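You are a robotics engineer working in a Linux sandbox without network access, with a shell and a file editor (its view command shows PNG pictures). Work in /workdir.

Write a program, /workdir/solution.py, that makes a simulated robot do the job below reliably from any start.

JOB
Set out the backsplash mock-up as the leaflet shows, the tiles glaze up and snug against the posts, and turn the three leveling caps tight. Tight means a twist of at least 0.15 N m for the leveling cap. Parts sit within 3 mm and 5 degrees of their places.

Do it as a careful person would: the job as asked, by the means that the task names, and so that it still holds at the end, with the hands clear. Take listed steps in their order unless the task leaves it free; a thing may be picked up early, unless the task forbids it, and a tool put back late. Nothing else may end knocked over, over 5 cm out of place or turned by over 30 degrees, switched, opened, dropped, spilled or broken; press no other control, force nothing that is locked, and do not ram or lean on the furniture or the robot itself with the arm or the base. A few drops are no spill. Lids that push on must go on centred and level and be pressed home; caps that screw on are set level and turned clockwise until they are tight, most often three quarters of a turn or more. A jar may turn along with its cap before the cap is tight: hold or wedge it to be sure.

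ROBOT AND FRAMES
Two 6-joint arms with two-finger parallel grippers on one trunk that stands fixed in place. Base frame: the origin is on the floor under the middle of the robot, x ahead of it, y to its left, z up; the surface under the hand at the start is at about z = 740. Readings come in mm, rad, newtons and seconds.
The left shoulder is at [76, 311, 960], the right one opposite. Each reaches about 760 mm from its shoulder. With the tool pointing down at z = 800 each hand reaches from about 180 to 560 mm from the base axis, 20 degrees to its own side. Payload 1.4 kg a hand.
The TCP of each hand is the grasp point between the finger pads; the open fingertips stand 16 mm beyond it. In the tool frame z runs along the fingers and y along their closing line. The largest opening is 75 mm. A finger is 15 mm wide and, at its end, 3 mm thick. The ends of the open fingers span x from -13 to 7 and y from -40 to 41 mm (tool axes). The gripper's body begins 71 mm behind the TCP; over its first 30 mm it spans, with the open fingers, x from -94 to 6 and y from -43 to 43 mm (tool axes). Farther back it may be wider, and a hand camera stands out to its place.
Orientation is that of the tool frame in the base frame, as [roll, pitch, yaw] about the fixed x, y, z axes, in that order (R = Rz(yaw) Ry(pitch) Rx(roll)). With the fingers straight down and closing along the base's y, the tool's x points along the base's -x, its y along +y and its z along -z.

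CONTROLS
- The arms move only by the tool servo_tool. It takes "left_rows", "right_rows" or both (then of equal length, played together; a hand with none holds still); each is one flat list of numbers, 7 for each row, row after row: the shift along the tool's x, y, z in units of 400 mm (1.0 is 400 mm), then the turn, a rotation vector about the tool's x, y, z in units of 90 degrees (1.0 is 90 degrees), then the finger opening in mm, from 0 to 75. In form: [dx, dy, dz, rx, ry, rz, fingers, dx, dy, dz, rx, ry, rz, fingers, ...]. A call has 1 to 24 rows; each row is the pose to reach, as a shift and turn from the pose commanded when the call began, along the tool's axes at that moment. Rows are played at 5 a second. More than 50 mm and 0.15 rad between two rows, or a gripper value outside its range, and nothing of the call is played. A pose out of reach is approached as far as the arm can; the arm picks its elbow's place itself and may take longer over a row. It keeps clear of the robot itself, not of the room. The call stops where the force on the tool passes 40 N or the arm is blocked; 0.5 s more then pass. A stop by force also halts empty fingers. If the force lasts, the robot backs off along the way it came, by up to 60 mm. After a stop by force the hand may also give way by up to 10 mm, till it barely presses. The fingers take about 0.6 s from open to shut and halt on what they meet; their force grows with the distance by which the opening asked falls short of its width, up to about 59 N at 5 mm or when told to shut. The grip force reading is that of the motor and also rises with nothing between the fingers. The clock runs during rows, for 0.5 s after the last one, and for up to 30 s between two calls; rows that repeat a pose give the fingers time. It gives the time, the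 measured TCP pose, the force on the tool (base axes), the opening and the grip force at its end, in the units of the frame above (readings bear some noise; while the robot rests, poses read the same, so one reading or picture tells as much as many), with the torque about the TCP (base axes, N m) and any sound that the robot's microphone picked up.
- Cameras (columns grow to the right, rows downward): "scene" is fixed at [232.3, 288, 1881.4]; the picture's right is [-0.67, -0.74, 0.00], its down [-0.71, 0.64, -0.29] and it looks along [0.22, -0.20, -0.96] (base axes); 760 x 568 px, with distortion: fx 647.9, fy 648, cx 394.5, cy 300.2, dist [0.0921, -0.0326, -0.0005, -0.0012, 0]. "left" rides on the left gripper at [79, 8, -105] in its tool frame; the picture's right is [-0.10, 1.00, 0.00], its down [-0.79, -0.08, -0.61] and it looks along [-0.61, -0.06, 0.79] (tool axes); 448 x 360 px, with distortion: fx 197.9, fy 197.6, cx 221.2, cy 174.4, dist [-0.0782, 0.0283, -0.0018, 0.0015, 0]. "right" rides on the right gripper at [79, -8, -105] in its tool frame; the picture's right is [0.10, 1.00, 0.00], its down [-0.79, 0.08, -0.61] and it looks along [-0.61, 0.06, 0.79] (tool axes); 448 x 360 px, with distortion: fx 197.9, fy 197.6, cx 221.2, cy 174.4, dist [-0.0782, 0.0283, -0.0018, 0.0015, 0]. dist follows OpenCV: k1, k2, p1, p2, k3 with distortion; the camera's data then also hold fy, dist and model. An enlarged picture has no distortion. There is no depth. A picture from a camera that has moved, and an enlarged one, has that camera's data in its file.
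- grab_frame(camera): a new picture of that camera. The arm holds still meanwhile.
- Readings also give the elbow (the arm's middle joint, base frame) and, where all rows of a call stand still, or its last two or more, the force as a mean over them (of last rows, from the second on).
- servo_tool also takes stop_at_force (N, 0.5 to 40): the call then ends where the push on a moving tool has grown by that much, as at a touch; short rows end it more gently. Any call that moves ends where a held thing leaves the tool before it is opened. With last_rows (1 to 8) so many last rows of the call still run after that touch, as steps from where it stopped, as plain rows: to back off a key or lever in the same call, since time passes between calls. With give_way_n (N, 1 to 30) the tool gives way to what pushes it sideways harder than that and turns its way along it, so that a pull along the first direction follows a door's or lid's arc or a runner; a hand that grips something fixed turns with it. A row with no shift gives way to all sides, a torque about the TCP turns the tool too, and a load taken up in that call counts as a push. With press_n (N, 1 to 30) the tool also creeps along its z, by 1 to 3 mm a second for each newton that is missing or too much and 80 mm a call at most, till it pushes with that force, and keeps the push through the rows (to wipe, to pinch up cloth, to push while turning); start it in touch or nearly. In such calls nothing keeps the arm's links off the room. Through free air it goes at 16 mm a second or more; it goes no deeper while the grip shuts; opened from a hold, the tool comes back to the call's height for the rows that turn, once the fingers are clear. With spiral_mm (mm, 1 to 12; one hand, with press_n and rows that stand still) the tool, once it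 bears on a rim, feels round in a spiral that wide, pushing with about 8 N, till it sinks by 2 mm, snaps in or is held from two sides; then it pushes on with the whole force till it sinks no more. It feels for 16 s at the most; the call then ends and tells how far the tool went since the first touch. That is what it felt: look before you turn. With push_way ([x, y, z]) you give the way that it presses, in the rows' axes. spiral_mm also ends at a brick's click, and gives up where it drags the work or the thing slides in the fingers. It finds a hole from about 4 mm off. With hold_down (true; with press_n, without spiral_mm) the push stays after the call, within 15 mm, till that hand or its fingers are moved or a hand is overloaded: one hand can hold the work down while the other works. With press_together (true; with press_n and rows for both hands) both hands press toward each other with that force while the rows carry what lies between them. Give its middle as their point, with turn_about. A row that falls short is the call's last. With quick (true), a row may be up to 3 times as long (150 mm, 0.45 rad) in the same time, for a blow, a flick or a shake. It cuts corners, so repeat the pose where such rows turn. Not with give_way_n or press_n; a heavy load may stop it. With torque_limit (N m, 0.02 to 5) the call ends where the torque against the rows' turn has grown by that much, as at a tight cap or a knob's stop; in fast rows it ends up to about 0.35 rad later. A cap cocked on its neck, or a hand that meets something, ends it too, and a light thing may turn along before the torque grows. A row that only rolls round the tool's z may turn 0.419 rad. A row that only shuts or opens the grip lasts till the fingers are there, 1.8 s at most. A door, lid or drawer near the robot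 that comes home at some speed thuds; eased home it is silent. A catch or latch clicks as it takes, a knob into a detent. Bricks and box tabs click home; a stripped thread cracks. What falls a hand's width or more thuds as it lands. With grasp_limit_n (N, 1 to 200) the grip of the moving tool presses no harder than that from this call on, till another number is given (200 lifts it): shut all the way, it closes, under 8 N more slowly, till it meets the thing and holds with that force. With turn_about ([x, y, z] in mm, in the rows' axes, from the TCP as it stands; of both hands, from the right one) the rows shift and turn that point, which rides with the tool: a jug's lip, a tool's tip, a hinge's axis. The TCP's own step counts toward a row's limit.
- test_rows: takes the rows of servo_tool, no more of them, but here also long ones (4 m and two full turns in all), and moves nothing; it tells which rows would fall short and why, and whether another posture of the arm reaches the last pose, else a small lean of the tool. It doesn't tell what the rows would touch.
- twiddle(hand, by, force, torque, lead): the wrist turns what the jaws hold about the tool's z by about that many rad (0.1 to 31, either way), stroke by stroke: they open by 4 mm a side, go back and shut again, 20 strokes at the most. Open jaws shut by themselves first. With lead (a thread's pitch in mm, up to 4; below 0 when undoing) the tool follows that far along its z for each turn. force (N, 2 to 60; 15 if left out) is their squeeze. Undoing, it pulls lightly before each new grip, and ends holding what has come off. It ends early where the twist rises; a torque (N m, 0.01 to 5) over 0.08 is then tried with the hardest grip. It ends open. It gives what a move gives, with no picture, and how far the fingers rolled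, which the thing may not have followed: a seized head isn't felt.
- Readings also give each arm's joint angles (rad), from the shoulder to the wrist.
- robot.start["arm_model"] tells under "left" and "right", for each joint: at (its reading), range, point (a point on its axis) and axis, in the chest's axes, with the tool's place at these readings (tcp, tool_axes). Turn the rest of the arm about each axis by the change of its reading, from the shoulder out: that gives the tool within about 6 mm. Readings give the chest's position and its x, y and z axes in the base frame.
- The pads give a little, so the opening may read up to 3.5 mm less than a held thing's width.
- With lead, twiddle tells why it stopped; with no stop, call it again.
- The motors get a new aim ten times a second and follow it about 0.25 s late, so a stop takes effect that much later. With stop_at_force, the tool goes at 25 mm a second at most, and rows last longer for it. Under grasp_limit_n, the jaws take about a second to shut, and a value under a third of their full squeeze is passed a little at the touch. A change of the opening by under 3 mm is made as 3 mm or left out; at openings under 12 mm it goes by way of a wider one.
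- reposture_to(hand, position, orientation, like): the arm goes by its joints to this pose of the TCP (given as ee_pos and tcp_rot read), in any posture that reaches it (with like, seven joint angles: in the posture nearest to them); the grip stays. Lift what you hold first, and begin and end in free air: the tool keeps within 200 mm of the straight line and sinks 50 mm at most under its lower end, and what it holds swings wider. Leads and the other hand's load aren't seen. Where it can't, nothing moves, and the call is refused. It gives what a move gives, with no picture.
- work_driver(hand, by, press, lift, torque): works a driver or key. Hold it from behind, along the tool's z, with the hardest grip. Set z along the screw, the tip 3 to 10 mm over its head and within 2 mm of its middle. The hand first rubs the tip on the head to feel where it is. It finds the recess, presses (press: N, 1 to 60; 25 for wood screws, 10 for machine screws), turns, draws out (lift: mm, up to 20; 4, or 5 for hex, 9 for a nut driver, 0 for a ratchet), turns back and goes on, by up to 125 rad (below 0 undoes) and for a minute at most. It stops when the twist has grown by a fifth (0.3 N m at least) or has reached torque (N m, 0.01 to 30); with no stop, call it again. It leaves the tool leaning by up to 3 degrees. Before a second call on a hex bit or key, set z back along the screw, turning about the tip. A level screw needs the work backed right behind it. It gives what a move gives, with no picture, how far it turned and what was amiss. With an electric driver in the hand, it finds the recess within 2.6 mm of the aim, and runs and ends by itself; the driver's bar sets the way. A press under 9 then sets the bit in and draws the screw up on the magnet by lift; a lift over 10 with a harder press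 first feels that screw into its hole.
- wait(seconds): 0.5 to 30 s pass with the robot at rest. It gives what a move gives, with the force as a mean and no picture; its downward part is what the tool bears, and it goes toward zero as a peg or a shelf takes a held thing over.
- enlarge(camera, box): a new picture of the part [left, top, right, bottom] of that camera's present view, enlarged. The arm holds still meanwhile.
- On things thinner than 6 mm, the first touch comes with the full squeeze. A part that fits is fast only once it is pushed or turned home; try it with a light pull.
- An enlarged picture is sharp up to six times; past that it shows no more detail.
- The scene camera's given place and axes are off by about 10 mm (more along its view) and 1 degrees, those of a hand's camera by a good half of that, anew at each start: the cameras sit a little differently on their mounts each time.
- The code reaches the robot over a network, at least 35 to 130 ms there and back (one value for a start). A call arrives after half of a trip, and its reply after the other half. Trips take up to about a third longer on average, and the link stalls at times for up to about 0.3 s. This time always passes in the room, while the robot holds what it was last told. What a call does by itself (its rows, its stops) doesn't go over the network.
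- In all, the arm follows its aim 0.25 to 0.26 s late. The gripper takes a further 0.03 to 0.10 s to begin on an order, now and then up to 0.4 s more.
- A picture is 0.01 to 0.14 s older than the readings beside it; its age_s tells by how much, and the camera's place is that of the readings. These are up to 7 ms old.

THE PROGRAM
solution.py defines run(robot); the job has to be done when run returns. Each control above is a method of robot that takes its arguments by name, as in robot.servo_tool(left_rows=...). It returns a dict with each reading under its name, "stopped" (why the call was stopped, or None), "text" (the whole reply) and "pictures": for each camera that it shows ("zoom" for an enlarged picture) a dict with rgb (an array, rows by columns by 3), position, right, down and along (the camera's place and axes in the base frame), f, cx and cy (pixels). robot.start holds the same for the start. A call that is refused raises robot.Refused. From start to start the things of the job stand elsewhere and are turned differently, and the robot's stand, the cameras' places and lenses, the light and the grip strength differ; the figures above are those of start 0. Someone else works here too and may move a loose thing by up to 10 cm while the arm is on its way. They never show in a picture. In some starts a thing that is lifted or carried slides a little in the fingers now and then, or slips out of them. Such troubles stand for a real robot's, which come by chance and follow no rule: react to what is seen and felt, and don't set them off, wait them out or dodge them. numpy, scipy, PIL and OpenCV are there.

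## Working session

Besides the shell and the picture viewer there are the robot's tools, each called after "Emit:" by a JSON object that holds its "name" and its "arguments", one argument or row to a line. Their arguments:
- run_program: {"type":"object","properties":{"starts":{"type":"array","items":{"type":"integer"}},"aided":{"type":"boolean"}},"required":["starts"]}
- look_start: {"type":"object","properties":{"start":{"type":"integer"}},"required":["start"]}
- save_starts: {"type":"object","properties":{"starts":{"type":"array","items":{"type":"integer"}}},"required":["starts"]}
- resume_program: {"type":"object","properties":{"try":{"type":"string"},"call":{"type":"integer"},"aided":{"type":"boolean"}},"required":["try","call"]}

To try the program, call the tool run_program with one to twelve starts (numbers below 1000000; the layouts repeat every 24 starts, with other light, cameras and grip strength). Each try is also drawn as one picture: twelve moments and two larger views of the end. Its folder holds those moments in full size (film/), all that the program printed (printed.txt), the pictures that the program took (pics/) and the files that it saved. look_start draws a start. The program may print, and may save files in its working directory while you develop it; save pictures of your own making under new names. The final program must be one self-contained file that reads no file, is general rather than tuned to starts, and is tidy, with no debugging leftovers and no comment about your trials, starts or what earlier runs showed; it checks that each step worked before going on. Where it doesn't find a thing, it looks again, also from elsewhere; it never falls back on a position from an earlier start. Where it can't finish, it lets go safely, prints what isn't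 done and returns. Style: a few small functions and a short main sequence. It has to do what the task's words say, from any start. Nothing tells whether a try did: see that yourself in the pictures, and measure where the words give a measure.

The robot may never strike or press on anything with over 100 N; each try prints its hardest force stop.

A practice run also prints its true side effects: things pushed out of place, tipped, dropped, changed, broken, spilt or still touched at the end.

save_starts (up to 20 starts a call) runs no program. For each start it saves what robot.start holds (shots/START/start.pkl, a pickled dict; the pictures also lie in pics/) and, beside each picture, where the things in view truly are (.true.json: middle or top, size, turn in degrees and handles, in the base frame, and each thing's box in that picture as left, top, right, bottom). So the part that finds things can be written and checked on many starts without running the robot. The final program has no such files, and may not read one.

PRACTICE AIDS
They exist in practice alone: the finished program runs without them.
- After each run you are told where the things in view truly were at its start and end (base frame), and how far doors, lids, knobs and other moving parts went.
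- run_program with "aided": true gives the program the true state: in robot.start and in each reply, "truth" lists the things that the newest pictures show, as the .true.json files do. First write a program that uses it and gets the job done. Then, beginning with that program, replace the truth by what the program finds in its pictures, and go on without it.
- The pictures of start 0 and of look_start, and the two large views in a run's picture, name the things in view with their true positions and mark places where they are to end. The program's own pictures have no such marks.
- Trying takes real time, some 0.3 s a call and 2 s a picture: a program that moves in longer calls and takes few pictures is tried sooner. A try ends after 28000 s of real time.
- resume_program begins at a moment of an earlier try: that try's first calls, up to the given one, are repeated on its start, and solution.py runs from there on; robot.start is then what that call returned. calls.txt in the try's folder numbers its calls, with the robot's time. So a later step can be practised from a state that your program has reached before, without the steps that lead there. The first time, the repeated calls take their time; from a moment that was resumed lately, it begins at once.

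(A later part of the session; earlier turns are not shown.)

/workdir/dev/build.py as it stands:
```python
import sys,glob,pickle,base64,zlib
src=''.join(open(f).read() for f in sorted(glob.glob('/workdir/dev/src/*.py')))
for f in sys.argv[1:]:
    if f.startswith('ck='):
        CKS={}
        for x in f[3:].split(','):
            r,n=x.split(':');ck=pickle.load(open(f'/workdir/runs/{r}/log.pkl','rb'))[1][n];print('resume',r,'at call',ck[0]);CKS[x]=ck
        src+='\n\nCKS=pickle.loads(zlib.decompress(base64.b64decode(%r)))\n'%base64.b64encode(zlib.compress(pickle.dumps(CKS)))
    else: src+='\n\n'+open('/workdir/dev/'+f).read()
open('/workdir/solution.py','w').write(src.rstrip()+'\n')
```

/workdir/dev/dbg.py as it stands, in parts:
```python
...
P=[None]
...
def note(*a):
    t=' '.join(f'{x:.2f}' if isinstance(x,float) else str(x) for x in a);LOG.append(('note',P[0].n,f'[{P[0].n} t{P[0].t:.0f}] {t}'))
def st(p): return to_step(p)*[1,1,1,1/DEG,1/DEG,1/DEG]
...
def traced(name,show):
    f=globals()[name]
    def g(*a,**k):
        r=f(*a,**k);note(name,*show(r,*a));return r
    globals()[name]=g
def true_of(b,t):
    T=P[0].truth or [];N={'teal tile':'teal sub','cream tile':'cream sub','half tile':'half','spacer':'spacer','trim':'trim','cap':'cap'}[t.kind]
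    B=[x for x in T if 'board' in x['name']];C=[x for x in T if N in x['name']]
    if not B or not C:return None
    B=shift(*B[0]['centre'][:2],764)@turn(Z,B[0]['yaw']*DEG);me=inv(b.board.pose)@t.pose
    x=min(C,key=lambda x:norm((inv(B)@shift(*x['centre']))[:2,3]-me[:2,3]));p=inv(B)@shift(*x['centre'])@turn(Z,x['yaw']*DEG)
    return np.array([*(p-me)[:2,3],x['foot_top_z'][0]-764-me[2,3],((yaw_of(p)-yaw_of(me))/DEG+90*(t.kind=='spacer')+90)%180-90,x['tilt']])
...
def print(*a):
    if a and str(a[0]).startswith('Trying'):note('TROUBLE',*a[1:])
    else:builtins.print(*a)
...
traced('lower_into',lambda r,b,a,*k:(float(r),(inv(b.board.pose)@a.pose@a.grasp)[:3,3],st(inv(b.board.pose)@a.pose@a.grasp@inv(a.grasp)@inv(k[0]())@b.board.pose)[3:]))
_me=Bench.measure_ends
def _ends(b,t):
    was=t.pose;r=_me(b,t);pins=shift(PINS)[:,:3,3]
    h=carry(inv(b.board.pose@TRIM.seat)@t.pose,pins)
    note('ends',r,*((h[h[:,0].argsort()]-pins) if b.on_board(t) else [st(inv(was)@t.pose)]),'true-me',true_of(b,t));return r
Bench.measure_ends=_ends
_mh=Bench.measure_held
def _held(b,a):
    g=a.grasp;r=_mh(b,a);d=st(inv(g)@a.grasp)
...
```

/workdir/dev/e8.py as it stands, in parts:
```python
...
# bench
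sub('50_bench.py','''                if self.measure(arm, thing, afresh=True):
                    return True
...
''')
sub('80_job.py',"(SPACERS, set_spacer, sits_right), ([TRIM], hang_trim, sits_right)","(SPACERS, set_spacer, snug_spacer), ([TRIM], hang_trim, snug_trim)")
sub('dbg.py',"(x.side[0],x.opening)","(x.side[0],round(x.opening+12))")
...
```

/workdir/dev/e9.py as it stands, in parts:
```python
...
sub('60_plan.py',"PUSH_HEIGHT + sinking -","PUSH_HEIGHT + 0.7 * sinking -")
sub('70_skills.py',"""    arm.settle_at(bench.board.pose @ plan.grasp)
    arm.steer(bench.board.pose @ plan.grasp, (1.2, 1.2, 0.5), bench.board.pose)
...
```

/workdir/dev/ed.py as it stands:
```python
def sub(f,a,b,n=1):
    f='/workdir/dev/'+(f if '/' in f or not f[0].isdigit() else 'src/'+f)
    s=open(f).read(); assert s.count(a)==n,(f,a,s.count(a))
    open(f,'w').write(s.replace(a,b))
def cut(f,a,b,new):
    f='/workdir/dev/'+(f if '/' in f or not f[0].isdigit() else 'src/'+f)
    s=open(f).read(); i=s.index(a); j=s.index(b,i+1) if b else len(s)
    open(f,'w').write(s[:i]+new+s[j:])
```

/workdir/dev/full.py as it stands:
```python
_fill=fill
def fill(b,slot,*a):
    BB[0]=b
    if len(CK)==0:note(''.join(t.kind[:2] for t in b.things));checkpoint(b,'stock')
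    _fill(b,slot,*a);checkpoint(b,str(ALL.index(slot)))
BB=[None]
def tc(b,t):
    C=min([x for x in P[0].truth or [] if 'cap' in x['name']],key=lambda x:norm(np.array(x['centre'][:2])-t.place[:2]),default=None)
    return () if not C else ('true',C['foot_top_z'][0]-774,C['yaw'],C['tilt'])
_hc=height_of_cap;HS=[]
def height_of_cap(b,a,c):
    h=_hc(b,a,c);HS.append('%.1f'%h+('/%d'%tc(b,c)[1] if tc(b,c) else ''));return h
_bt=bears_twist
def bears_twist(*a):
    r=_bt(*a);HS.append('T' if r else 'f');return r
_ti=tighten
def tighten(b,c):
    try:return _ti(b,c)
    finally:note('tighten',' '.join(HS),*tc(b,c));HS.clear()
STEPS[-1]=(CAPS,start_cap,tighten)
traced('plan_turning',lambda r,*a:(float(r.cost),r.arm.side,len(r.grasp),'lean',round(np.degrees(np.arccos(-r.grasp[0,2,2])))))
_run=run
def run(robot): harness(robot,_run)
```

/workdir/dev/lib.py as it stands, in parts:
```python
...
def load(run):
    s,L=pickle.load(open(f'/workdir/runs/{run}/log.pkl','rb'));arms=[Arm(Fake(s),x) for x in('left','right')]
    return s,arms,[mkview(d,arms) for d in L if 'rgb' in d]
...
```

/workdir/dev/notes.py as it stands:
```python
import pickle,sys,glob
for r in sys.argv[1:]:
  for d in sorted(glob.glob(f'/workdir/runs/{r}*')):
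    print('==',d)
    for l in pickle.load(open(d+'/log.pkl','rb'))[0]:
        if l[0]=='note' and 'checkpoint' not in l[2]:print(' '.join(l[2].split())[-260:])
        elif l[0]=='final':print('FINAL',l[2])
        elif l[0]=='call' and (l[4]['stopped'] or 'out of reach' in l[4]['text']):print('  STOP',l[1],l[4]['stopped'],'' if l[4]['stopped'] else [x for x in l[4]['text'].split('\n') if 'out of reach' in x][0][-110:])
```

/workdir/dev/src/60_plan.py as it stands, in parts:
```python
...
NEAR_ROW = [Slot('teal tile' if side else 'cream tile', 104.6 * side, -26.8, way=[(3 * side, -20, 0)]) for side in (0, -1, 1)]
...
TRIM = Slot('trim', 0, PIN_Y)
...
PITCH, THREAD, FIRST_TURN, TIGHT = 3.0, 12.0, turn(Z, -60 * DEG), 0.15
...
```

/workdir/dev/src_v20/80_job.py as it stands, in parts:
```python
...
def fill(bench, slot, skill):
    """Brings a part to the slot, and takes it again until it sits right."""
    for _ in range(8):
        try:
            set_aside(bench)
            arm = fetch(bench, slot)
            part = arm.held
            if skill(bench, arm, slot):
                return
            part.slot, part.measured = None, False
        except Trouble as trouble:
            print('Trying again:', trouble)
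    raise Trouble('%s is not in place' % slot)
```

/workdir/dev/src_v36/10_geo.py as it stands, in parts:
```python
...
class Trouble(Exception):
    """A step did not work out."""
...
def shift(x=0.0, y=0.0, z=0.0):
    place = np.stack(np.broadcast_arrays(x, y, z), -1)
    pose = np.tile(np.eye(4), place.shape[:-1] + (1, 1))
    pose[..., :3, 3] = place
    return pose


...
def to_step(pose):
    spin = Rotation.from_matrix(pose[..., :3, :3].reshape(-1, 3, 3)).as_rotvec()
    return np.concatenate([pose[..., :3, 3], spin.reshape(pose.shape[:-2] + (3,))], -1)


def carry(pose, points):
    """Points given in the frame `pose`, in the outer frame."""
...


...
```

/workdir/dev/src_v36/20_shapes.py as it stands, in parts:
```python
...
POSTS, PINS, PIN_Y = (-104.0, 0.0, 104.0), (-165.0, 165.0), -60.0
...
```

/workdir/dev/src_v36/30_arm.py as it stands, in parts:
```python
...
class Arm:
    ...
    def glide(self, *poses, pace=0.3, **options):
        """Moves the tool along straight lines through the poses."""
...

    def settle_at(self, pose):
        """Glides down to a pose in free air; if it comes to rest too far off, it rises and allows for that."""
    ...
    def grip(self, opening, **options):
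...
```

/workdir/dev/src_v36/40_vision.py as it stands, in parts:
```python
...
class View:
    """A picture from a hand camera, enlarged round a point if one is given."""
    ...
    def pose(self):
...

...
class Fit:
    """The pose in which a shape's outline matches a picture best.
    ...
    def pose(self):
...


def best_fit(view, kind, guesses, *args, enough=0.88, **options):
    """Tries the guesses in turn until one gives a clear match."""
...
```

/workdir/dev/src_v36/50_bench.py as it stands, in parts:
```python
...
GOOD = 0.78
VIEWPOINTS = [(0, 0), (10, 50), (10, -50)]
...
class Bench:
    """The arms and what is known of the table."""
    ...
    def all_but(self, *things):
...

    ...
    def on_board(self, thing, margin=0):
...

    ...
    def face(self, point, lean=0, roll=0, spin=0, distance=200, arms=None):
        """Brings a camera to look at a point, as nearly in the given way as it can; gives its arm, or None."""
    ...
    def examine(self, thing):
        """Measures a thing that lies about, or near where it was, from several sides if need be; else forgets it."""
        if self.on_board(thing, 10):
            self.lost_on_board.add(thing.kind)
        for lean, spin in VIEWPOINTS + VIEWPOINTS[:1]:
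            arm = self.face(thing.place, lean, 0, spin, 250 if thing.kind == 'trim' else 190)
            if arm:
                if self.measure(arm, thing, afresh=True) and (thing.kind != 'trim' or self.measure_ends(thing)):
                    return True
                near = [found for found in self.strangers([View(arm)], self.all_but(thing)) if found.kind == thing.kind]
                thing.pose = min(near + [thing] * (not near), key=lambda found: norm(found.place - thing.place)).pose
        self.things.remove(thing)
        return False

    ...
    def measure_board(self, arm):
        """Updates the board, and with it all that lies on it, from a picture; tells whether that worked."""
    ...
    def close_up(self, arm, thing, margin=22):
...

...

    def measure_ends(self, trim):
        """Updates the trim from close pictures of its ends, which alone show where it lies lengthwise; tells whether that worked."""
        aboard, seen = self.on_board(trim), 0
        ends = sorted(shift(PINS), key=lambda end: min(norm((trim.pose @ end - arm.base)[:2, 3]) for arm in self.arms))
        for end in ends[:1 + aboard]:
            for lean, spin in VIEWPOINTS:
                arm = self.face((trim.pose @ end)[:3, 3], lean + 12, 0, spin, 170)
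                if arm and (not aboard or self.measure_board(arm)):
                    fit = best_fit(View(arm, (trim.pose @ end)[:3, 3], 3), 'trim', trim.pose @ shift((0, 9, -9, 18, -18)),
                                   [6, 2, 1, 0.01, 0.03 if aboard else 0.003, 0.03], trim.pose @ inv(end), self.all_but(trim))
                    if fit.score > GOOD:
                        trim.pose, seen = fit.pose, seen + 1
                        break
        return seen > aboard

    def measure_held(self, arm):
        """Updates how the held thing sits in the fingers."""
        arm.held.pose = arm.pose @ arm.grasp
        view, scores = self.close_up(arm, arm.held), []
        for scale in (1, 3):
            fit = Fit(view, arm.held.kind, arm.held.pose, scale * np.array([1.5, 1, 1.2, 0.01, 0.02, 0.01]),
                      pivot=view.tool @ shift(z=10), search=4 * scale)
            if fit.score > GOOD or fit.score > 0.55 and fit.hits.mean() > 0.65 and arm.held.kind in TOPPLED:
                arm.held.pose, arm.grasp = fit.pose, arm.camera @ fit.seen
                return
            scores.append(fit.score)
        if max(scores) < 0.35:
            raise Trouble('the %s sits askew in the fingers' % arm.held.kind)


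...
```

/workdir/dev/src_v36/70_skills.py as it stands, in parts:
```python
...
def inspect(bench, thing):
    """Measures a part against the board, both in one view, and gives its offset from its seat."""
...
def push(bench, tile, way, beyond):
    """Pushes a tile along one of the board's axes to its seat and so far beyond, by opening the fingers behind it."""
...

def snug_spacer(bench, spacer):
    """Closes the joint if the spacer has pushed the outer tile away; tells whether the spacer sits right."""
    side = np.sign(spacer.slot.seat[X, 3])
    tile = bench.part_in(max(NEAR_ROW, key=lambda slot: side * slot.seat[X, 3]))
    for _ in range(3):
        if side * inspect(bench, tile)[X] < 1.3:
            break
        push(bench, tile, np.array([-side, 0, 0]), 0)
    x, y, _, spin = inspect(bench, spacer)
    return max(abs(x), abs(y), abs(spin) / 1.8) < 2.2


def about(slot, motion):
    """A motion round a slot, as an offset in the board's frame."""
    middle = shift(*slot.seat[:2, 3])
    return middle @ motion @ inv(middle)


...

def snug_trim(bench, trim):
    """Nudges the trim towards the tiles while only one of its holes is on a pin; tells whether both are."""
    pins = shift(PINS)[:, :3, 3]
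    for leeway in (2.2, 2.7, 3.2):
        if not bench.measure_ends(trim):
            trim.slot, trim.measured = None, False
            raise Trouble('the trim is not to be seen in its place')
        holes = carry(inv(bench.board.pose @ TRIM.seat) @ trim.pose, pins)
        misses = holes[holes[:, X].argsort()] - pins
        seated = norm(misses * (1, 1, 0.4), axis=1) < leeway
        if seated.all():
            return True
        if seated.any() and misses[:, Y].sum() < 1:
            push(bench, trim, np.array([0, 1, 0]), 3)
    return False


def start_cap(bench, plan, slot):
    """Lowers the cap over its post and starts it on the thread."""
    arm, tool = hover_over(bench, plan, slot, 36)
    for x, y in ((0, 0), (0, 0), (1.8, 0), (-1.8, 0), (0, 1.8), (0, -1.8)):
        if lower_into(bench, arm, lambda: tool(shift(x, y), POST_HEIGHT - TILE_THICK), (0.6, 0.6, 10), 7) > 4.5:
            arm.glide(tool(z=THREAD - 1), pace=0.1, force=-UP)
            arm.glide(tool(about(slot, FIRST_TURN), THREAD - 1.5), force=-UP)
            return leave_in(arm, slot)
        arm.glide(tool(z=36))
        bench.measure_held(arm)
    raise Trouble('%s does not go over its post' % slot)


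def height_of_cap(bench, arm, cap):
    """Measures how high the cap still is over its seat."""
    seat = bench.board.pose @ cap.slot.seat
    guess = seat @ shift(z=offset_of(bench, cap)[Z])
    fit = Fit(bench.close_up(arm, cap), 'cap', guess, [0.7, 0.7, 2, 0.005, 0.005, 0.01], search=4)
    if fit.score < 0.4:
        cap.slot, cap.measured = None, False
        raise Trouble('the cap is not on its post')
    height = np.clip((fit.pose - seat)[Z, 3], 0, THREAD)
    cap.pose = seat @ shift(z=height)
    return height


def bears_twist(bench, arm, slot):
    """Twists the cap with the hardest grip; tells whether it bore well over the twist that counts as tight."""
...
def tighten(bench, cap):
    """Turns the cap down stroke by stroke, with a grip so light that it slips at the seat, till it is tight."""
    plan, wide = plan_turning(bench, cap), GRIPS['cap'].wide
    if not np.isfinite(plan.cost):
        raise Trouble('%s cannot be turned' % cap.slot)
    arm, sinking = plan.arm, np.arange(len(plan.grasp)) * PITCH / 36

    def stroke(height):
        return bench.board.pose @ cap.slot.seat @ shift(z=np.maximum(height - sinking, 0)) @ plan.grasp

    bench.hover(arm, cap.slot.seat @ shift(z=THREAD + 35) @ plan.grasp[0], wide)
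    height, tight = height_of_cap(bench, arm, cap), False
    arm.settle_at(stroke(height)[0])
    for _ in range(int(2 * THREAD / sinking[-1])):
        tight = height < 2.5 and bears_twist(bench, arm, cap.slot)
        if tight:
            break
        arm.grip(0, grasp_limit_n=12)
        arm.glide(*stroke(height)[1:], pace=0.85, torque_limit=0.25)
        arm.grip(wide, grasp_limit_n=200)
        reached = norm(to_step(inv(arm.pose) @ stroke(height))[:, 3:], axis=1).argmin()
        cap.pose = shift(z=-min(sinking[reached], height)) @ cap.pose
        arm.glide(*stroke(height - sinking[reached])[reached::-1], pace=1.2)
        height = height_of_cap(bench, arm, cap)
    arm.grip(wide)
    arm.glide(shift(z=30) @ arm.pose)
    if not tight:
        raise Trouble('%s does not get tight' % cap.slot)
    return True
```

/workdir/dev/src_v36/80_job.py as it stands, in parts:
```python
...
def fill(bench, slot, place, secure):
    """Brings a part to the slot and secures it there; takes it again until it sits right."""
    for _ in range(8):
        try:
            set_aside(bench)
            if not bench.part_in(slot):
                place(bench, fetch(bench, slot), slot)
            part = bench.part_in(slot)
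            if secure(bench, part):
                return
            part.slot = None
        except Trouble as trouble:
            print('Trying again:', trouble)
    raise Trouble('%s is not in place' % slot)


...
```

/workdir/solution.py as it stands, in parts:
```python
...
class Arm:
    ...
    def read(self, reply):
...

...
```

View /tmp/m.png

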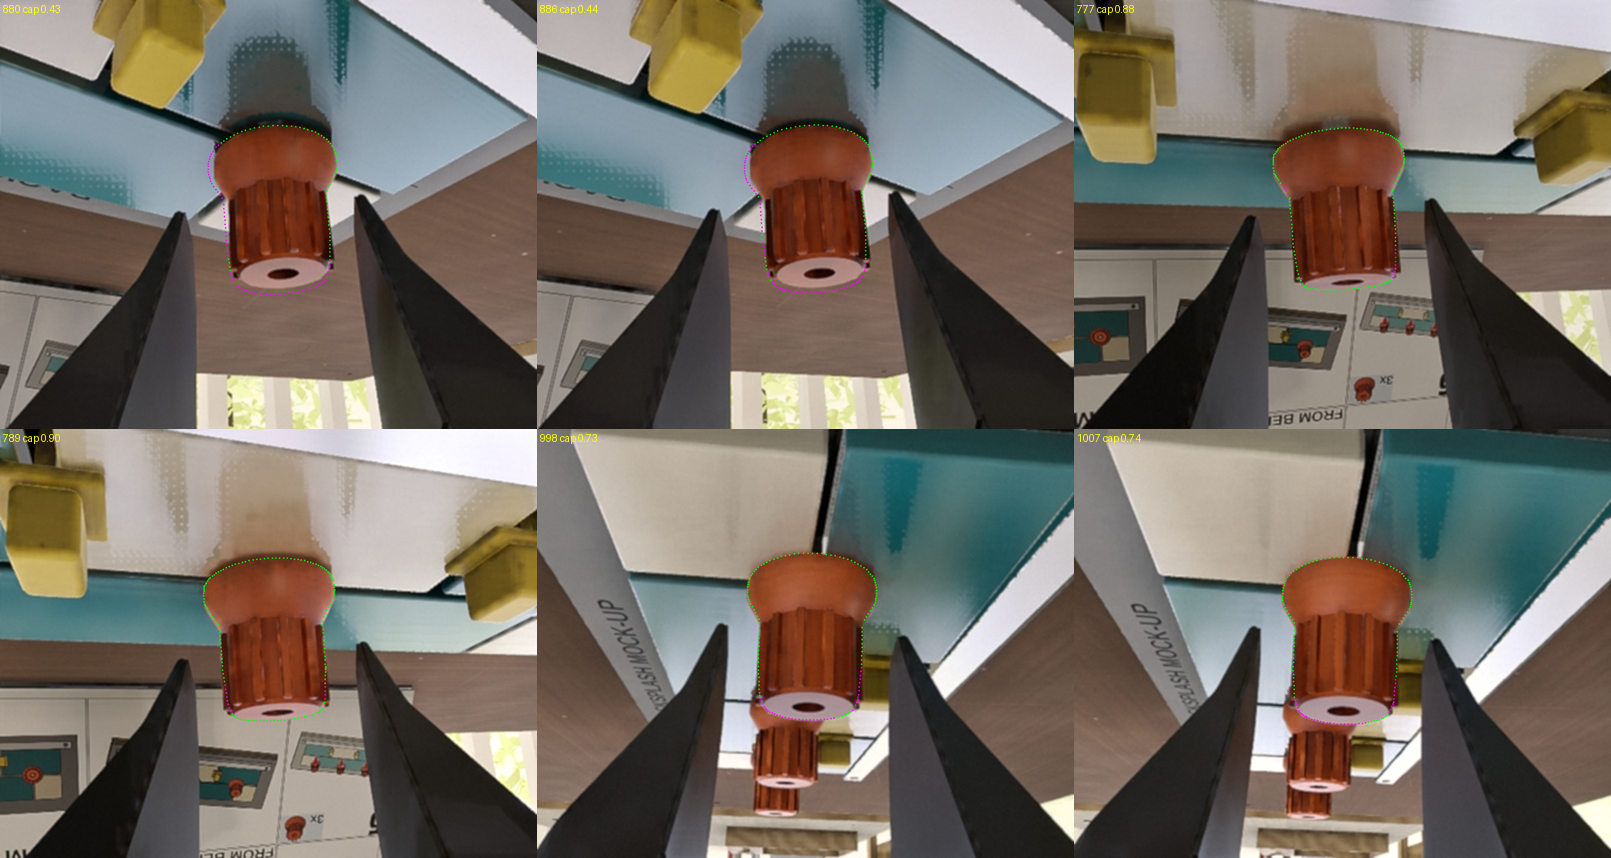

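```bash
cd /workdir/dev; cat > e11.py <<'E'
from ed import *
cut('50_bench.py',"    def measure_ends(","    def measure_held(",'''    def measure_end(self, trim, end=None):
        """Updates the trim from a close picture of an end, which alone shows where it lies lengthwise; gives that view, or None."""
        end = end or min(PINS, key=lambda x: min(norm((trim.pose @ shift(x) - arm.base)[:2, 3]) for arm in self.arms))
        aboard, point = self.on_board(trim), carry(trim.pose, [(end, 0, 0)])[0]
        for lean, spin in VIEWPOINTS:
            arm = self.face(point, lean + 12, 0, spin, 170)
            if arm and (not aboard or self.measure_board(arm)):
                fit = best_fit(View(arm, point, 3), 'trim', trim.pose @ shift((0, 9, -9, 18, -18)),
                               [6, 2, 1, 0.01, 0.03 if aboard else 0.003, 0.03], trim.pose @ shift(-end), self.all_but(trim))
                if fit.score > GOOD:
                    trim.pose = fit.pose
                    return fit.view
        return None

''')
sub('50_bench.py',"self.measure_ends(thing)","self.measure_end(thing)")
cut('70_skills.py',"def snug_trim(","def start_cap(",'''def hole_miss(bench, trim, pin):
    """How far the trim's hole is from sitting on the pin at that x of the board."""
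    end, top = pin * np.sign(trim.pose[:3, X] @ bench.board.pose[:3, X]), trim.corners[:, Z].max()
    view = bench.measure_end(trim, end)
    if not view:
        trim.slot, trim.measured = None, False
        raise Trouble('the trim is not to be seen in its place')
    hole, eye = carry(inv(bench.board.pose), [carry(trim.pose, [(end, 0, top)])[0], view.pose[:3, 3]])
    if hole[Z] < top + 3:
        hole += (eye - hole) * (top - hole[Z]) / (eye - hole)[Z]
    return hole - (pin, PIN_Y, top)


def snug_trim(bench, trim):
    """Nudges the trim towards the tiles while only one of its holes is on a pin; tells whether both are."""
    for leeway in (2.8, 3.4, 4):
        misses = np.array([hole_miss(bench, trim, pin) for pin in PINS])
        seated = (norm(misses[:, :2], axis=1) < leeway) & (misses[:, Z] < 1)
        if seated.all():
            return True
        if seated.any():
            trim.pose = bench.board.pose @ shift(y=misses[:, Y].mean()) @ TRIM.seat
            push(bench, trim, np.array([0, 1, 0]), 3)
            trim.pose = bench.board.pose @ TRIM.seat
    return False


''')
cut('70_skills.py',"def snug_spacer(","def about(",'''def snug_spacer(bench, spacer):
    """Closes the joints where the spacer has pushed the tiles apart; tells whether the spacer sits right."""
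    sides = sorted(NEAR_ROW[1:], key=lambda slot: -slot.seat[X, 3] * spacer.slot.seat[X, 3])
    for tile in map(bench.part_in, sides):
        side = np.sign(tile.slot.seat[X, 3])
        for leeway in (0.8, 1.0, 1.2):
            if side * inspect(bench, tile)[X] < leeway:
                break
            push(bench, tile, np.array([-side, 0, 0]), 0.5)
    x, y, _, spin = inspect(bench, spacer)
    return max(abs(x), abs(y), abs(spin) / 1.8) < 2.2


''')
sub('70_skills.py',"""    fit = Fit(bench.close_up(arm, cap), 'cap', guess, [0.7, 0.7, 2, 0.005, 0.005, 0.01], search=4)
    if fit.score < 0.4:
""","""    view = bench.close_up(arm, cap)
    for aside in (0.7, 4):
        fit = Fit(view, 'cap', guess, [aside, aside, 2, 0.005, 0.005, 0.01], search=4 + aside)
        if fit.score > 0.6:
            break
    if fit.score < 0.4:
""")
cut('70_skills.py',"    height, tight = height_of_cap","    arm.grip(wide)\n    arm.glide(shift(z=30)",'''    height = height_of_cap(bench, arm, cap)
    to_go, tight = height + 1, False
    arm.settle_at(stroke(height)[0])
    for _ in range(int(2 * THREAD / sinking[-1])):
        tight = to_go < 0 and bears_twist(bench, arm, cap.slot)
        if tight:
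            break
        arm.grip(0, grasp_limit_n=12)
        arm.glide(*stroke(height)[1:], pace=0.85, torque_limit=0.25)
        arm.grip(wide, grasp_limit_n=200)
        reached = norm(to_step(inv(arm.pose) @ stroke(height))[:, 3:], axis=1).argmin()
        cap.pose = shift(z=-min(sinking[reached], height)) @ cap.pose
        arm.glide(*stroke(height - sinking[reached])[reached::-1], pace=1.2)
        height = height_of_cap(bench, arm, cap)
        to_go = max(to_go - sinking[reached if height > 2.5 else -1], height - 2.5)
''')
sub('80_job.py',"            part.slot = None\n","            part.slot, part.measured = None, False\n")
cut('dbg.py',"_me=Bench.measure_ends","_mh=",'''_me=Bench.measure_end
def _ends(b,t,e=None):
    was=t.pose;r=_me(b,t,e)
    if not e:note('end',bool(r),st(inv(was)@t.pose),'true-me',true_of(b,t))
    return r
Bench.measure_end=_ends
traced('hole_miss',lambda r,b,t,p:(p,r,'tilt',(true_of(b,t) if P[0].truth else [None])[-1]))
''')
E
python3 e11.py; grep -n "measure_ends" src/*; sed -n 1,90p src/42_map.py; cat res.py; python3 -c "
import pickle
for r in('036_start0','036_start10','036_start11','036_start9','035_start6','035_start7','036_start2'):
    CK=pickle.load(open('/workdir/runs/'+r+'/log.pkl','rb'))[1];print(r,{k:v[0] for k,v in CK.items()})"
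```

```text
# ---------------------------------------------------------------- a map of the table

CELL = 2.0
MAP = np.stack(np.meshgrid(np.arange(150, 850, CELL), np.arange(-780, 780, CELL), 11, indexing='ij'), -1)[:, :, 0]
TABLE_COLOUR = np.array([0.24, 0.21, 4.38])


def colours(view):
    """Redness, yellowness and brightness against the brown of the table, and where the hand leaves them in view."""
    red, green, blue = np.log(view.rgb + 8).transpose(2, 0, 1)
    image = np.dstack([red - green, green - blue, green])
    brown = np.all(np.abs(image - TABLE_COLOUR) < (0.1, 0.11, 0.55), 2)
    image -= np.median(image[brown], 0) if brown.mean() > 0.05 else TABLE_COLOUR
    rows, columns = grid(np.arange(1.5, PICTURE[1], 4), np.arange(1.5, PICTURE[0], 4))
    rays = np.column_stack([(np.column_stack([columns, rows]) - view.centre) / view.f, np.ones(len(rows))])
    free = cv2.resize(np.uint8(view.shows(400 * rays, margin=6)).reshape(PICTURE[::-1] // 4), red.shape[::-1])
    return np.dstack([image * free[..., None], free]).astype(np.float32)


def mosaic(views, floor):
    """The colours of what lies on a level, from above, blended so that near and steep views count most."""
    total = np.zeros(MAP.shape[:2] + (4,))
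    for view in views:
        camera = view.pose
        points = carry(inv(camera), MAP + floor * UP)
        steepness = (camera[2, 3] - floor) / norm(points, axis=2)
        weight = steepness ** 8 * (points[..., 2] > 30) * (steepness > 0.4)
        total += weight[..., None] * cv2.remap(colours(view), view.pixels(points).astype(np.float32), None, cv2.INTER_LINEAR)
    return (total[..., :3] / np.where(total[..., 3:] > 0, total[..., 3:], np.nan)).transpose(2, 0, 1)


def patches(mask, finest):
    """The outlines, in the table's frame, of the patches of a mask that are at least so many cells wide."""
    mask = cv2.morphologyEx(np.uint8(mask), cv2.MORPH_OPEN, np.ones((finest, finest)))
    contours = cv2.findContours(mask, cv2.RETR_EXTERNAL, cv2.CHAIN_APPROX_NONE)[0]
    return [np.float32(MAP[contour[:, 0, 1], contour[:, 0, 0], :2]) for contour in contours]


def prism(outline, low, high):
    corners = cv2.approxPolyDP(cv2.convexHull(outline), 5, True)[:, 0]
    return Solid([(x, y, z) for x, y in corners for z in (low, high)])


def spot_things(views, floor, known=()):
    """The things on a level whose colour and size show in the views, apart from the known ones."""
    red, yellow, bright = mosaic(views, floor)
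    pale = (red + yellow < -0.22) & (red > -0.3)
    found = []
    for kind, mask, lengths, widths in (
            ('board', pale & (bright > 0.2), (310, 430), (125, 210)),
            ('teal tile', (red < -0.3) & (yellow < -0.1), (82, 125), (38, 72)),
            ('cream tile', pale & (bright > 0.66), (84, 116), (38, 64)),
            ('half tile', pale & (bright > 0.66), (39, 62), (37, 60)),
            ('trim', (red + yellow < -0.25) & (bright > 0.66), (310, 375), (6, 28)),
            ('spacer', (yellow - red > 0.3) & (yellow > 0.1) & (bright > 0.2), (14, 55), (11, 40)),
            ('cap', (red > 0.12) & (red + yellow > 0.25), (28, 85), (24, 55)),
            ('block', (yellow - red > 0.08) & (red > -0.16) & (yellow < 0.22) & (bright > 0.35), (60, 120), (28, 70))):
        mask = cv2.morphologyEx(np.uint8(mask), cv2.MORPH_CLOSE, np.ones((5, 5) if kind == 'block' else (1, 1)))
        for tile in known:
            if 'tile' in tile.kind and tile.slot and kind not in ('spacer', 'cap'):
                cells = (carry(tile.pose, tile.corners) - MAP[0, 0])[:, 1::-1] / CELL
                cv2.fillConvexPoly(mask, cv2.convexHull(np.int32(cells.round())), 0)
        for patch in patches(mask, 21 if kind == 'board' else 3):
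            middle, size, angle = cv2.minAreaRect(patch)
            pose = shift(*middle, BOARD_TOP if kind == 'board' else floor) @ turn(Z, (angle + 90 * (size[1] > size[0])) * DEG)
            sized = lengths[0] < max(size) + CELL < lengths[1] and widths[0] < min(size) + CELL < widths[1]
            if (sized and cv2.contourArea(patch) > 0.55 * size[0] * size[1]
                    and all(norm(thing.place[:2] - middle) > 24 for thing in known if thing.kind == kind)
                    and all(thing.solids[0].depth(pose[:3, 3] + 9 * UP) < 0 for thing in known if thing.kind == 'leaflet')):
                found.append(Thing(kind, pose))
    return found


def read_map(views):
    """The table top, and the things on it."""
    red, yellow, bright = mosaic(views, TABLE)
    brown = (np.abs(red) < 0.11) & (np.abs(yellow) < 0.16) & (bright < 0.4)
    top = prism(max(patches(brown, 15), key=cv2.contourArea), 0, 2000)
    leaflets = [Thing('leaflet', np.eye(4), [prism(patch, TABLE, TABLE + 300)])
                for patch in patches((red + yellow < -0.2) | (red + yellow > 0.25), 11)
                if patch[:, 0].max() > 800 and patch[:, 0].min() > 600 and np.ptp(patch[:, 1]) > 150]
    return top, leaflets + [thing for thing in spot_things(views, TABLE, leaflets) if top.depth(thing.place) > 10]
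# resume the whole job from a checkpoint
class _B(Bench):
    pass
def _go(robot):
    global Bench
    b=resumed(robot);done=[t.slot for t in b.things if t.slot];b.take_stock=lambda:None;CK['x']=None
    Bench=lambda r:b
    global fill
    f=fill
    fill=lambda b,slot,*a:None if slot in done else f(b,slot,*a)
    _run(robot)
def run(robot): harness(robot,_go)
036_start0 {'stock': 68, '0': 101, '1': 144, '2': 190, '3': 229, '4': 278, '5': 344, '6': 396, '8': 431, '7': 478}
036_start10 {'stock': 68, '0': 100, '1': 141, '2': 189, '3': 212, '4': 244, '5': 294, '6': 348, '8': 386, '7': 436}
036_start11 {'stock': 69, '0': 121, '1': 163, '2': 244, '3': 282, '4': 316, '5': 360, '6': 409, '8': 444, '7': 500}
036_start9 {'stock': 68, '0': 116, '1': 161, '2': 221, '3': 245, '4': 307, '5': 352, '6': 429, '8': 508, '7': 542, '9': 670, '10': 795, '11': 892, '12': 1013}
035_start6 {'stock': 68, '0': 112, '1': 139, '2': 186, '3': 212, '4': 259, '5': 303, '6': 360, '8': 402, '7': 434}
035_start7 {'stock': 69, '0': 114, '1': 140, '2': 180, '3': 218, '4': 270, '5': 367, '6': 415, '8': 448, '7': 525}
036_start2 {'stock': 70, '0': 105, '1': 174, '2': 204, '3': 229, '4': 293, '5': 355, '6': 419, '8': 451, '7': 541, '9': 572, '10': 700, '11': 838, '12': 949}
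```

```bash
cd /workdir/dev; python3 build.py dbg.py full.py; python3 -c "
import ast;ast.parse(open('/workdir/solution.py').read())"; cat > sm.sh <<'E'
#!/bin/bash
# summary: troubles, stops, final state
python3 /workdir/dev/notes.py "$@" | grep -E "==|TROUBLE|FINAL|look_again|Error|righting|examine .* False|STOP.*(force|block|left the)" | sed 's/; the commanded.*//' | uniq -f2 | cut -c1-${W:-270}
E
chmod +x sm.sh
```

```text
(no output)
```

Emit:
{"name": "run_program", "arguments": {
  "starts": [25,29,33,30,31,34],
  "aided": true
}}

```text
start 25: the program ran to its end; ended at 1901 s after 859 calls; force stops 0; side effects: none; picture: runs/037_start25/film.png
truly, at the start (base frame, mm): tile mock-up board middle [466.0, -37.0, 769.0], turned -90.0 degrees; cream half tile middle [480.0, -395.0, 745.0], turned 163.0 degrees; teal subway tile middle [424.0, 251.0, 745.0], turned -87.0 degrees; teal subway tile middle [662.0, 444.0, 745.0], turned 8.0 degrees; cream half tile middle [572.0, -392.0, 745.0], turned -43.0 degrees; teal subway tile middle [653.0, 205.0, 745.0], turned 101.0 degrees; cream subway tile middle [551.0, 254.0, 745.0], turned -107.0 degrees; teal subway tile middle [343.0, 394.0, 745.0], turned -95.0 degrees; joint spacer middle [689.0, -437.0, 752.0], turned 56.0 degrees; joint spacer middle [613.0, -72.0, 752.0], turned -68.0 degrees; edge trim middle [322.0, 56.0, 745.0], turned -78.0 degrees; leveling cap middle [267.0, -281.0, 757.0], turned 11.0 degrees; leveling cap middle [395.0, -372.0, 757.0], turned -43.0 degrees; leveling cap middle [349.0, -484.0, 757.0], turned -122.0 degrees
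truly, at the end (base frame, mm): tile mock-up board middle [466.0, -37.0, 769.0], turned -90.0 degrees; cream half tile middle [493.0, -167.0, 769.0], turned 90.0 degrees; teal subway tile middle [493.0, 15.0, 769.0], turned -89.0 degrees; teal subway tile middle [439.0, 68.0, 769.0], turned -90.0 degrees; teal subway tile middle [439.0, -142.0, 769.0], turned 90.0 degrees; cream subway tile middle [439.0, -37.0, 769.0], turned 90.0 degrees; teal subway tile middle [493.0, -89.0, 769.0], turned 90.0 degrees; joint spacer middle [436.0, -90.0, 778.0], turned 90.0 degrees; joint spacer middle [437.0, 15.0, 778.0], turned -90.0 degrees; edge trim middle [406.0, -37.0, 769.0], turned -90.0 degrees; leveling cap middle [466.0, -141.0, 791.0], turned 101.0 degrees
calls 858 t 1901.2

start 29: the program ran to its end; ended at 1948 s after 916 calls; force stops 0; side effects: none; picture: runs/037_start29/film.png
truly, at the start (base frame, mm): tile mock-up board middle [474.0, -83.0, 769.0], turned -88.0 degrees; cream half tile middle [629.0, -455.0, 745.0], turned -82.0 degrees; teal subway tile middle [263.0, 140.0, 745.0], turned -10.0 degrees; teal subway tile middle [379.0, 369.0, 745.0], turned -96.0 degrees; cream half tile middle [426.0, -478.0, 745.0], turned 171.0 degrees; teal subway tile middle [617.0, 221.0, 745.0], turned 89.0 degrees; cream subway tile middle [516.0, 201.0, 745.0], turned -143.0 degrees; teal subway tile middle [347.0, 231.0, 745.0], turned 157.0 degrees; joint spacer middle [400.0, -556.0, 752.0], turned 64.0 degrees; joint spacer middle [516.0, -436.0, 752.0], turned -85.0 degrees; edge trim middle [611.0, -67.0, 745.0], turned -82.0 degrees; leveling cap middle [410.0, -310.0, 757.0], turned -162.0 degrees; leveling cap middle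 [283.0, -268.0, 757.0], turned -22.0 degrees; leveling cap middle [423.0, -400.0, 757.0], turned -11.0 degrees
truly, at the end (base frame, mm): tile mock-up board middle [472.0, -83.0, 769.0], turned -88.0 degrees; cream half tile middle [503.0, -212.0, 769.0], turned 92.0 degrees; teal subway tile middle [501.0, -134.0, 769.0], turned -88.0 degrees; teal subway tile middle [498.0, -30.0, 769.0], turned 92.0 degrees; cream half tile middle [496.0, 47.0, 769.0], turned -89.0 degrees; teal subway tile middle [449.0, -188.0, 769.0], turned 92.0 degrees; cream subway tile middle [446.0, -85.0, 769.0], turned 92.0 degrees; teal subway tile middle [442.0, 21.0, 769.0], turned 92.0 degrees; joint spacer middle [443.0, -137.0, 778.0], turned 92.0 degrees; joint spacer middle [442.0, -33.0, 778.0], turned -88.0 degrees; edge trim middle [413.0, -85.0, 769.0], turned -88.0 degrees; leveling cap middle [469.0, 21.0, 791.0], turned -14.0 degrees; leveling cap middle [476.0, -187.0, 791.0], turned 72.0 degrees; leveling cap middle [472.0, -83.0, 791.0], turned 76.0 degrees
calls 915 t 1948.2

start 33: the program ran to its end; ended at 2149 s after 1013 calls; force stops 0; side effects: none; picture: runs/037_start33/film.png
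truly, at the start (base frame, mm): tile mock-up board middle [538.0, 36.0, 769.0], turned -91.0 degrees; cream half tile middle [645.0, -331.0, 745.0], turned 34.0 degrees; teal subway tile middle [365.0, 175.0, 745.0], turned -126.0 degrees; teal subway tile middle [605.0, 514.0, 745.0], turned -76.0 degrees; cream half tile middle [512.0, -328.0, 745.0], turned -71.0 degrees; teal subway tile middle [730.0, 336.0, 745.0], turned -28.0 degrees; cream subway tile middle [457.0, 299.0, 745.0], turned -79.0 degrees; teal subway tile middle [293.0, 352.0, 745.0], turned -33.0 degrees; joint spacer middle [425.0, -70.0, 752.0], turned 92.0 degrees; joint spacer middle [472.0, -417.0, 752.0], turned 127.0 degrees; edge trim middle [693.0, -2.0, 745.0], turned -88.0 degrees; leveling cap middle [352.0, -126.0, 757.0], turned -142.0 degrees; leveling cap middle [432.0, -211.0, 757.0], turned 88.0 degrees; leveling cap middle [397.0, -378.0, 757.0], turned 32.0 degrees
truly, at the end (base frame, mm): tile mock-up board middle [535.0, 37.0, 769.0], turned -91.0 degrees; cream half tile middle [560.0, -94.0, 769.0], turned 89.0 degrees; teal subway tile middle [563.0, 89.0, 769.0], turned 90.0 degrees; teal subway tile middle [507.0, -68.0, 769.0], turned 89.0 degrees; cream half tile middle [564.0, 166.0, 769.0], turned -91.0 degrees; teal subway tile middle [509.0, 141.0, 769.0], turned -90.0 degrees; cream subway tile middle [508.0, 37.0, 769.0], turned -91.0 degrees; teal subway tile middle [562.0, -15.0, 769.0], turned -91.0 degrees; joint spacer middle [505.0, 89.0, 778.0], turned 89.0 degrees; joint spacer middle [504.0, -16.0, 778.0], turned 90.0 degrees; edge trim middle [476.0, 37.0, 769.0], turned 89.0 degrees; leveling cap middle [535.0, 37.0, 791.0], turned -26.0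 degrees; leveling cap middle [536.0, 141.0, 791.0], turned 141.0 degrees; leveling cap middle [534.0, -67.0, 791.0], turned -170.0 degrees
calls 1012 t 2148.9

start 30: the program ran to its end; ended at 1214 s after 714 calls; force stops 0; side effects: none; picture: runs/037_start30/film.png
truly, at the start (base frame, mm): tile mock-up board middle [460.0, 73.0, 769.0], turned -89.0 degrees; cream half tile middle [531.0, -298.0, 745.0], turned 142.0 degrees; teal subway tile middle [280.0, 293.0, 745.0], turned 122.0 degrees; teal subway tile middle [343.0, 448.0, 745.0], turned 136.0 degrees; cream half tile middle [442.0, -373.0, 745.0], turned -71.0 degrees; teal subway tile middle [621.0, 325.0, 745.0], turned 141.0 degrees; cream subway tile middle [476.0, 377.0, 745.0], turned -84.0 degrees; teal subway tile middle [468.0, 556.0, 745.0], turned -91.0 degrees; joint spacer middle [650.0, -244.0, 752.0], turned -73.0 degrees; joint spacer middle [337.0, -131.0, 752.0], turned 137.0 degrees; edge trim middle [653.0, 54.0, 745.0], turned -88.0 degrees; leveling cap middle [313.0, -31.0, 757.0], turned -121.0 degrees; leveling cap middle [272.0, -132.0, 757.0], turned 114.0 degrees; leveling cap middle [297.0, -275.0, 757.0], turned -62.0 degrees
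truly, at the end (base frame, mm): tile mock-up board middle [460.0, 73.0, 769.0], turned -89.0 degrees; cream half tile middle [484.0, 204.0, 769.0], turned -89.0 degrees; teal subway tile middle [430.0, 177.0, 769.0], turned -89.0 degrees; teal subway tile middle [486.0, 126.0, 769.0], turned 91.0 degrees; cream half tile middle [490.0, -56.0, 769.0], turned 91.0 degrees; teal subway tile middle [436.0, -30.0, 769.0], turned 91.0 degrees; cream subway tile middle [433.0, 77.0, 769.0], turned 91.0 degrees; teal subway tile middle [488.0, 22.0, 769.0], turned 91.0 degrees; joint spacer middle [650.0, -244.0, 752.0], turned -73.0 degrees; joint spacer middle [434.0, 25.0, 778.0], turned 91.0 degrees; edge trim middle [653.0, 54.0, 745.0], turned -88.0 degrees; leveling cap middle [313.0, -31.0, 757.0], turned -121.0 degrees; leveling cap middle [272.0, -132.0, 757.0], turned 114.0 degrees; leveling cap middle [297.0, -275.0, 757.0], turned -62.0 degrees
Stopped: the spacer at (52, -30) on the board is not in place.  Not done: the spacer at (-52, -30) on the board; the spacer at (52, -30) on the board; the trim at (0, -60) on the board; the cap at (0, 0) on the board; the cap at (-104, 0) on the board; the cap at (104, 0) on the board.
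calls 713 t 1214.0

start 31: the program ran to its end; ended at 2044 s after 920 calls; force stops 0; side effects: none; picture: runs/037_start31/film.png
truly, at the start (base frame, mm): tile mock-up board middle [486.0, -82.0, 769.0], turned -86.0 degrees; cream half tile middle [764.0, -390.0, 745.0], turned -14.0 degrees; teal subway tile middle [311.0, 116.0, 745.0], turned 14.0 degrees; teal subway tile middle [578.0, 372.0, 745.0], turned -85.0 degrees; cream half tile middle [543.0, -455.0, 745.0], turned 1.0 degrees; teal subway tile middle [647.0, 229.0, 745.0], turned -93.0 degrees; cream subway tile middle [443.0, 192.0, 745.0], turned -88.0 degrees; teal subway tile middle [457.0, 329.0, 745.0], turned -55.0 degrees; joint spacer middle [715.0, -258.0, 752.0], turned 172.0 degrees; joint spacer middle [685.0, -315.0, 752.0], turned -103.0 degrees; edge trim middle [642.0, -72.0, 745.0], turned -103.0 degrees; leveling cap middle [386.0, -340.0, 757.0], turned 169.0 degrees; leveling cap middle [466.0, -319.0, 757.0], turned -146.0 degrees; leveling cap middle [403.0, -499.0, 757.0], turned 69.0 degrees
truly, at the end (base frame, mm): tile mock-up board middle [485.0, -82.0, 769.0], turned -86.0 degrees; cream half tile middle [521.0, -211.0, 769.0], turned 93.0 degrees; teal subway tile middle [516.0, -133.0, 769.0], turned 94.0 degrees; teal subway tile middle [451.0, 21.0, 769.0], turned -86.0 degrees; cream half tile middle [503.0, 49.0, 769.0], turned 94.0 degrees; teal subway tile middle [466.0, -189.0, 769.0], turned -86.0 degrees; cream subway tile middle [458.0, -84.0, 769.0], turned -86.0 degrees; teal subway tile middle [508.0, -29.0, 769.0], turned -86.0 degrees; joint spacer middle [451.0, -32.0, 778.0], turned -86.0 degrees; joint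 spacer middle [458.0, -137.0, 778.0], turned -83.0 degrees; edge trim middle [426.0, -86.0, 769.0], turned -86.0 degrees; leveling cap middle [492.0, -186.0, 791.0], turned -100.0 degrees; leveling cap middle [485.0, -82.0, 791.0], turned 152.0 degrees; leveling cap middle [478.0, 21.0, 791.0], turned -116.0 degrees
calls 919 t 2043.6

start 34: the program ran to its end; ended at 2090 s after 969 calls; force stops 0; side effects: none; picture: runs/037_start34/film.png
truly, at the start (base frame, mm): tile mock-up board middle [490.0, 68.0, 769.0], turned -86.0 degrees; cream half tile middle [558.0, -303.0, 745.0], turned -12.0 degrees; teal subway tile middle [263.0, 313.0, 745.0], turned 67.0 degrees; teal subway tile middle [530.0, 530.0, 745.0], turned 90.0 degrees; cream half tile middle [459.0, -288.0, 745.0], turned -105.0 degrees; teal subway tile middle [640.0, 420.0, 745.0], turned 48.0 degrees; cream subway tile middle [467.0, 392.0, 745.0], turned -73.0 degrees; teal subway tile middle [241.0, 531.0, 745.0], turned -76.0 degrees; joint spacer middle [262.0, -175.0, 752.0], turned 74.0 degrees; joint spacer middle [721.0, -322.0, 752.0], turned 0.0 degrees; edge trim middle [632.0, 18.0, 745.0], turned -84.0 degrees; leveling cap middle [335.0, -44.0, 757.0], turned -132.0 degrees; leveling cap middle [385.0, -198.0, 757.0], turned 158.0 degrees; leveling cap middle [347.0, -313.0, 757.0], turned -55.0 degrees
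truly, at the end (base frame, mm): tile mock-up board middle [489.0, 68.0, 769.0], turned -86.0 degrees; cream half tile middle [525.0, -60.0, 769.0], turned 94.0 degrees; teal subway tile middle [454.0, 169.0, 769.0], turned -86.0 degrees; teal subway tile middle [519.0, 18.0, 769.0], turned -86.0 degrees; cream half tile middle [506.0, 199.0, 769.0], turned 94.0 degrees; teal subway tile middle [470.0, -39.0, 769.0], turned -85.0 degrees; cream subway tile middle [462.0, 66.0, 769.0], turned 94.0 degrees; teal subway tile middle [512.0, 122.0, 769.0], turned 95.0 degrees; joint spacer middle [461.0, 13.0, 778.0], turned 94.0 degrees; joint spacer middle [455.0, 117.0, 778.0], turned 95.0 degrees; edge trim middle [429.0, 63.0, 769.0], turned -86.0 degrees; leveling cap middle [489.0, 68.0, 791.0], turned 20.0 degrees; leveling cap middle [481.0, 171.0, 791.0], turned -179.0 degrees; leveling cap middle [497.0, -36.0, 791.0], turned 82.0 degrees
calls 968 t 2090.2
```

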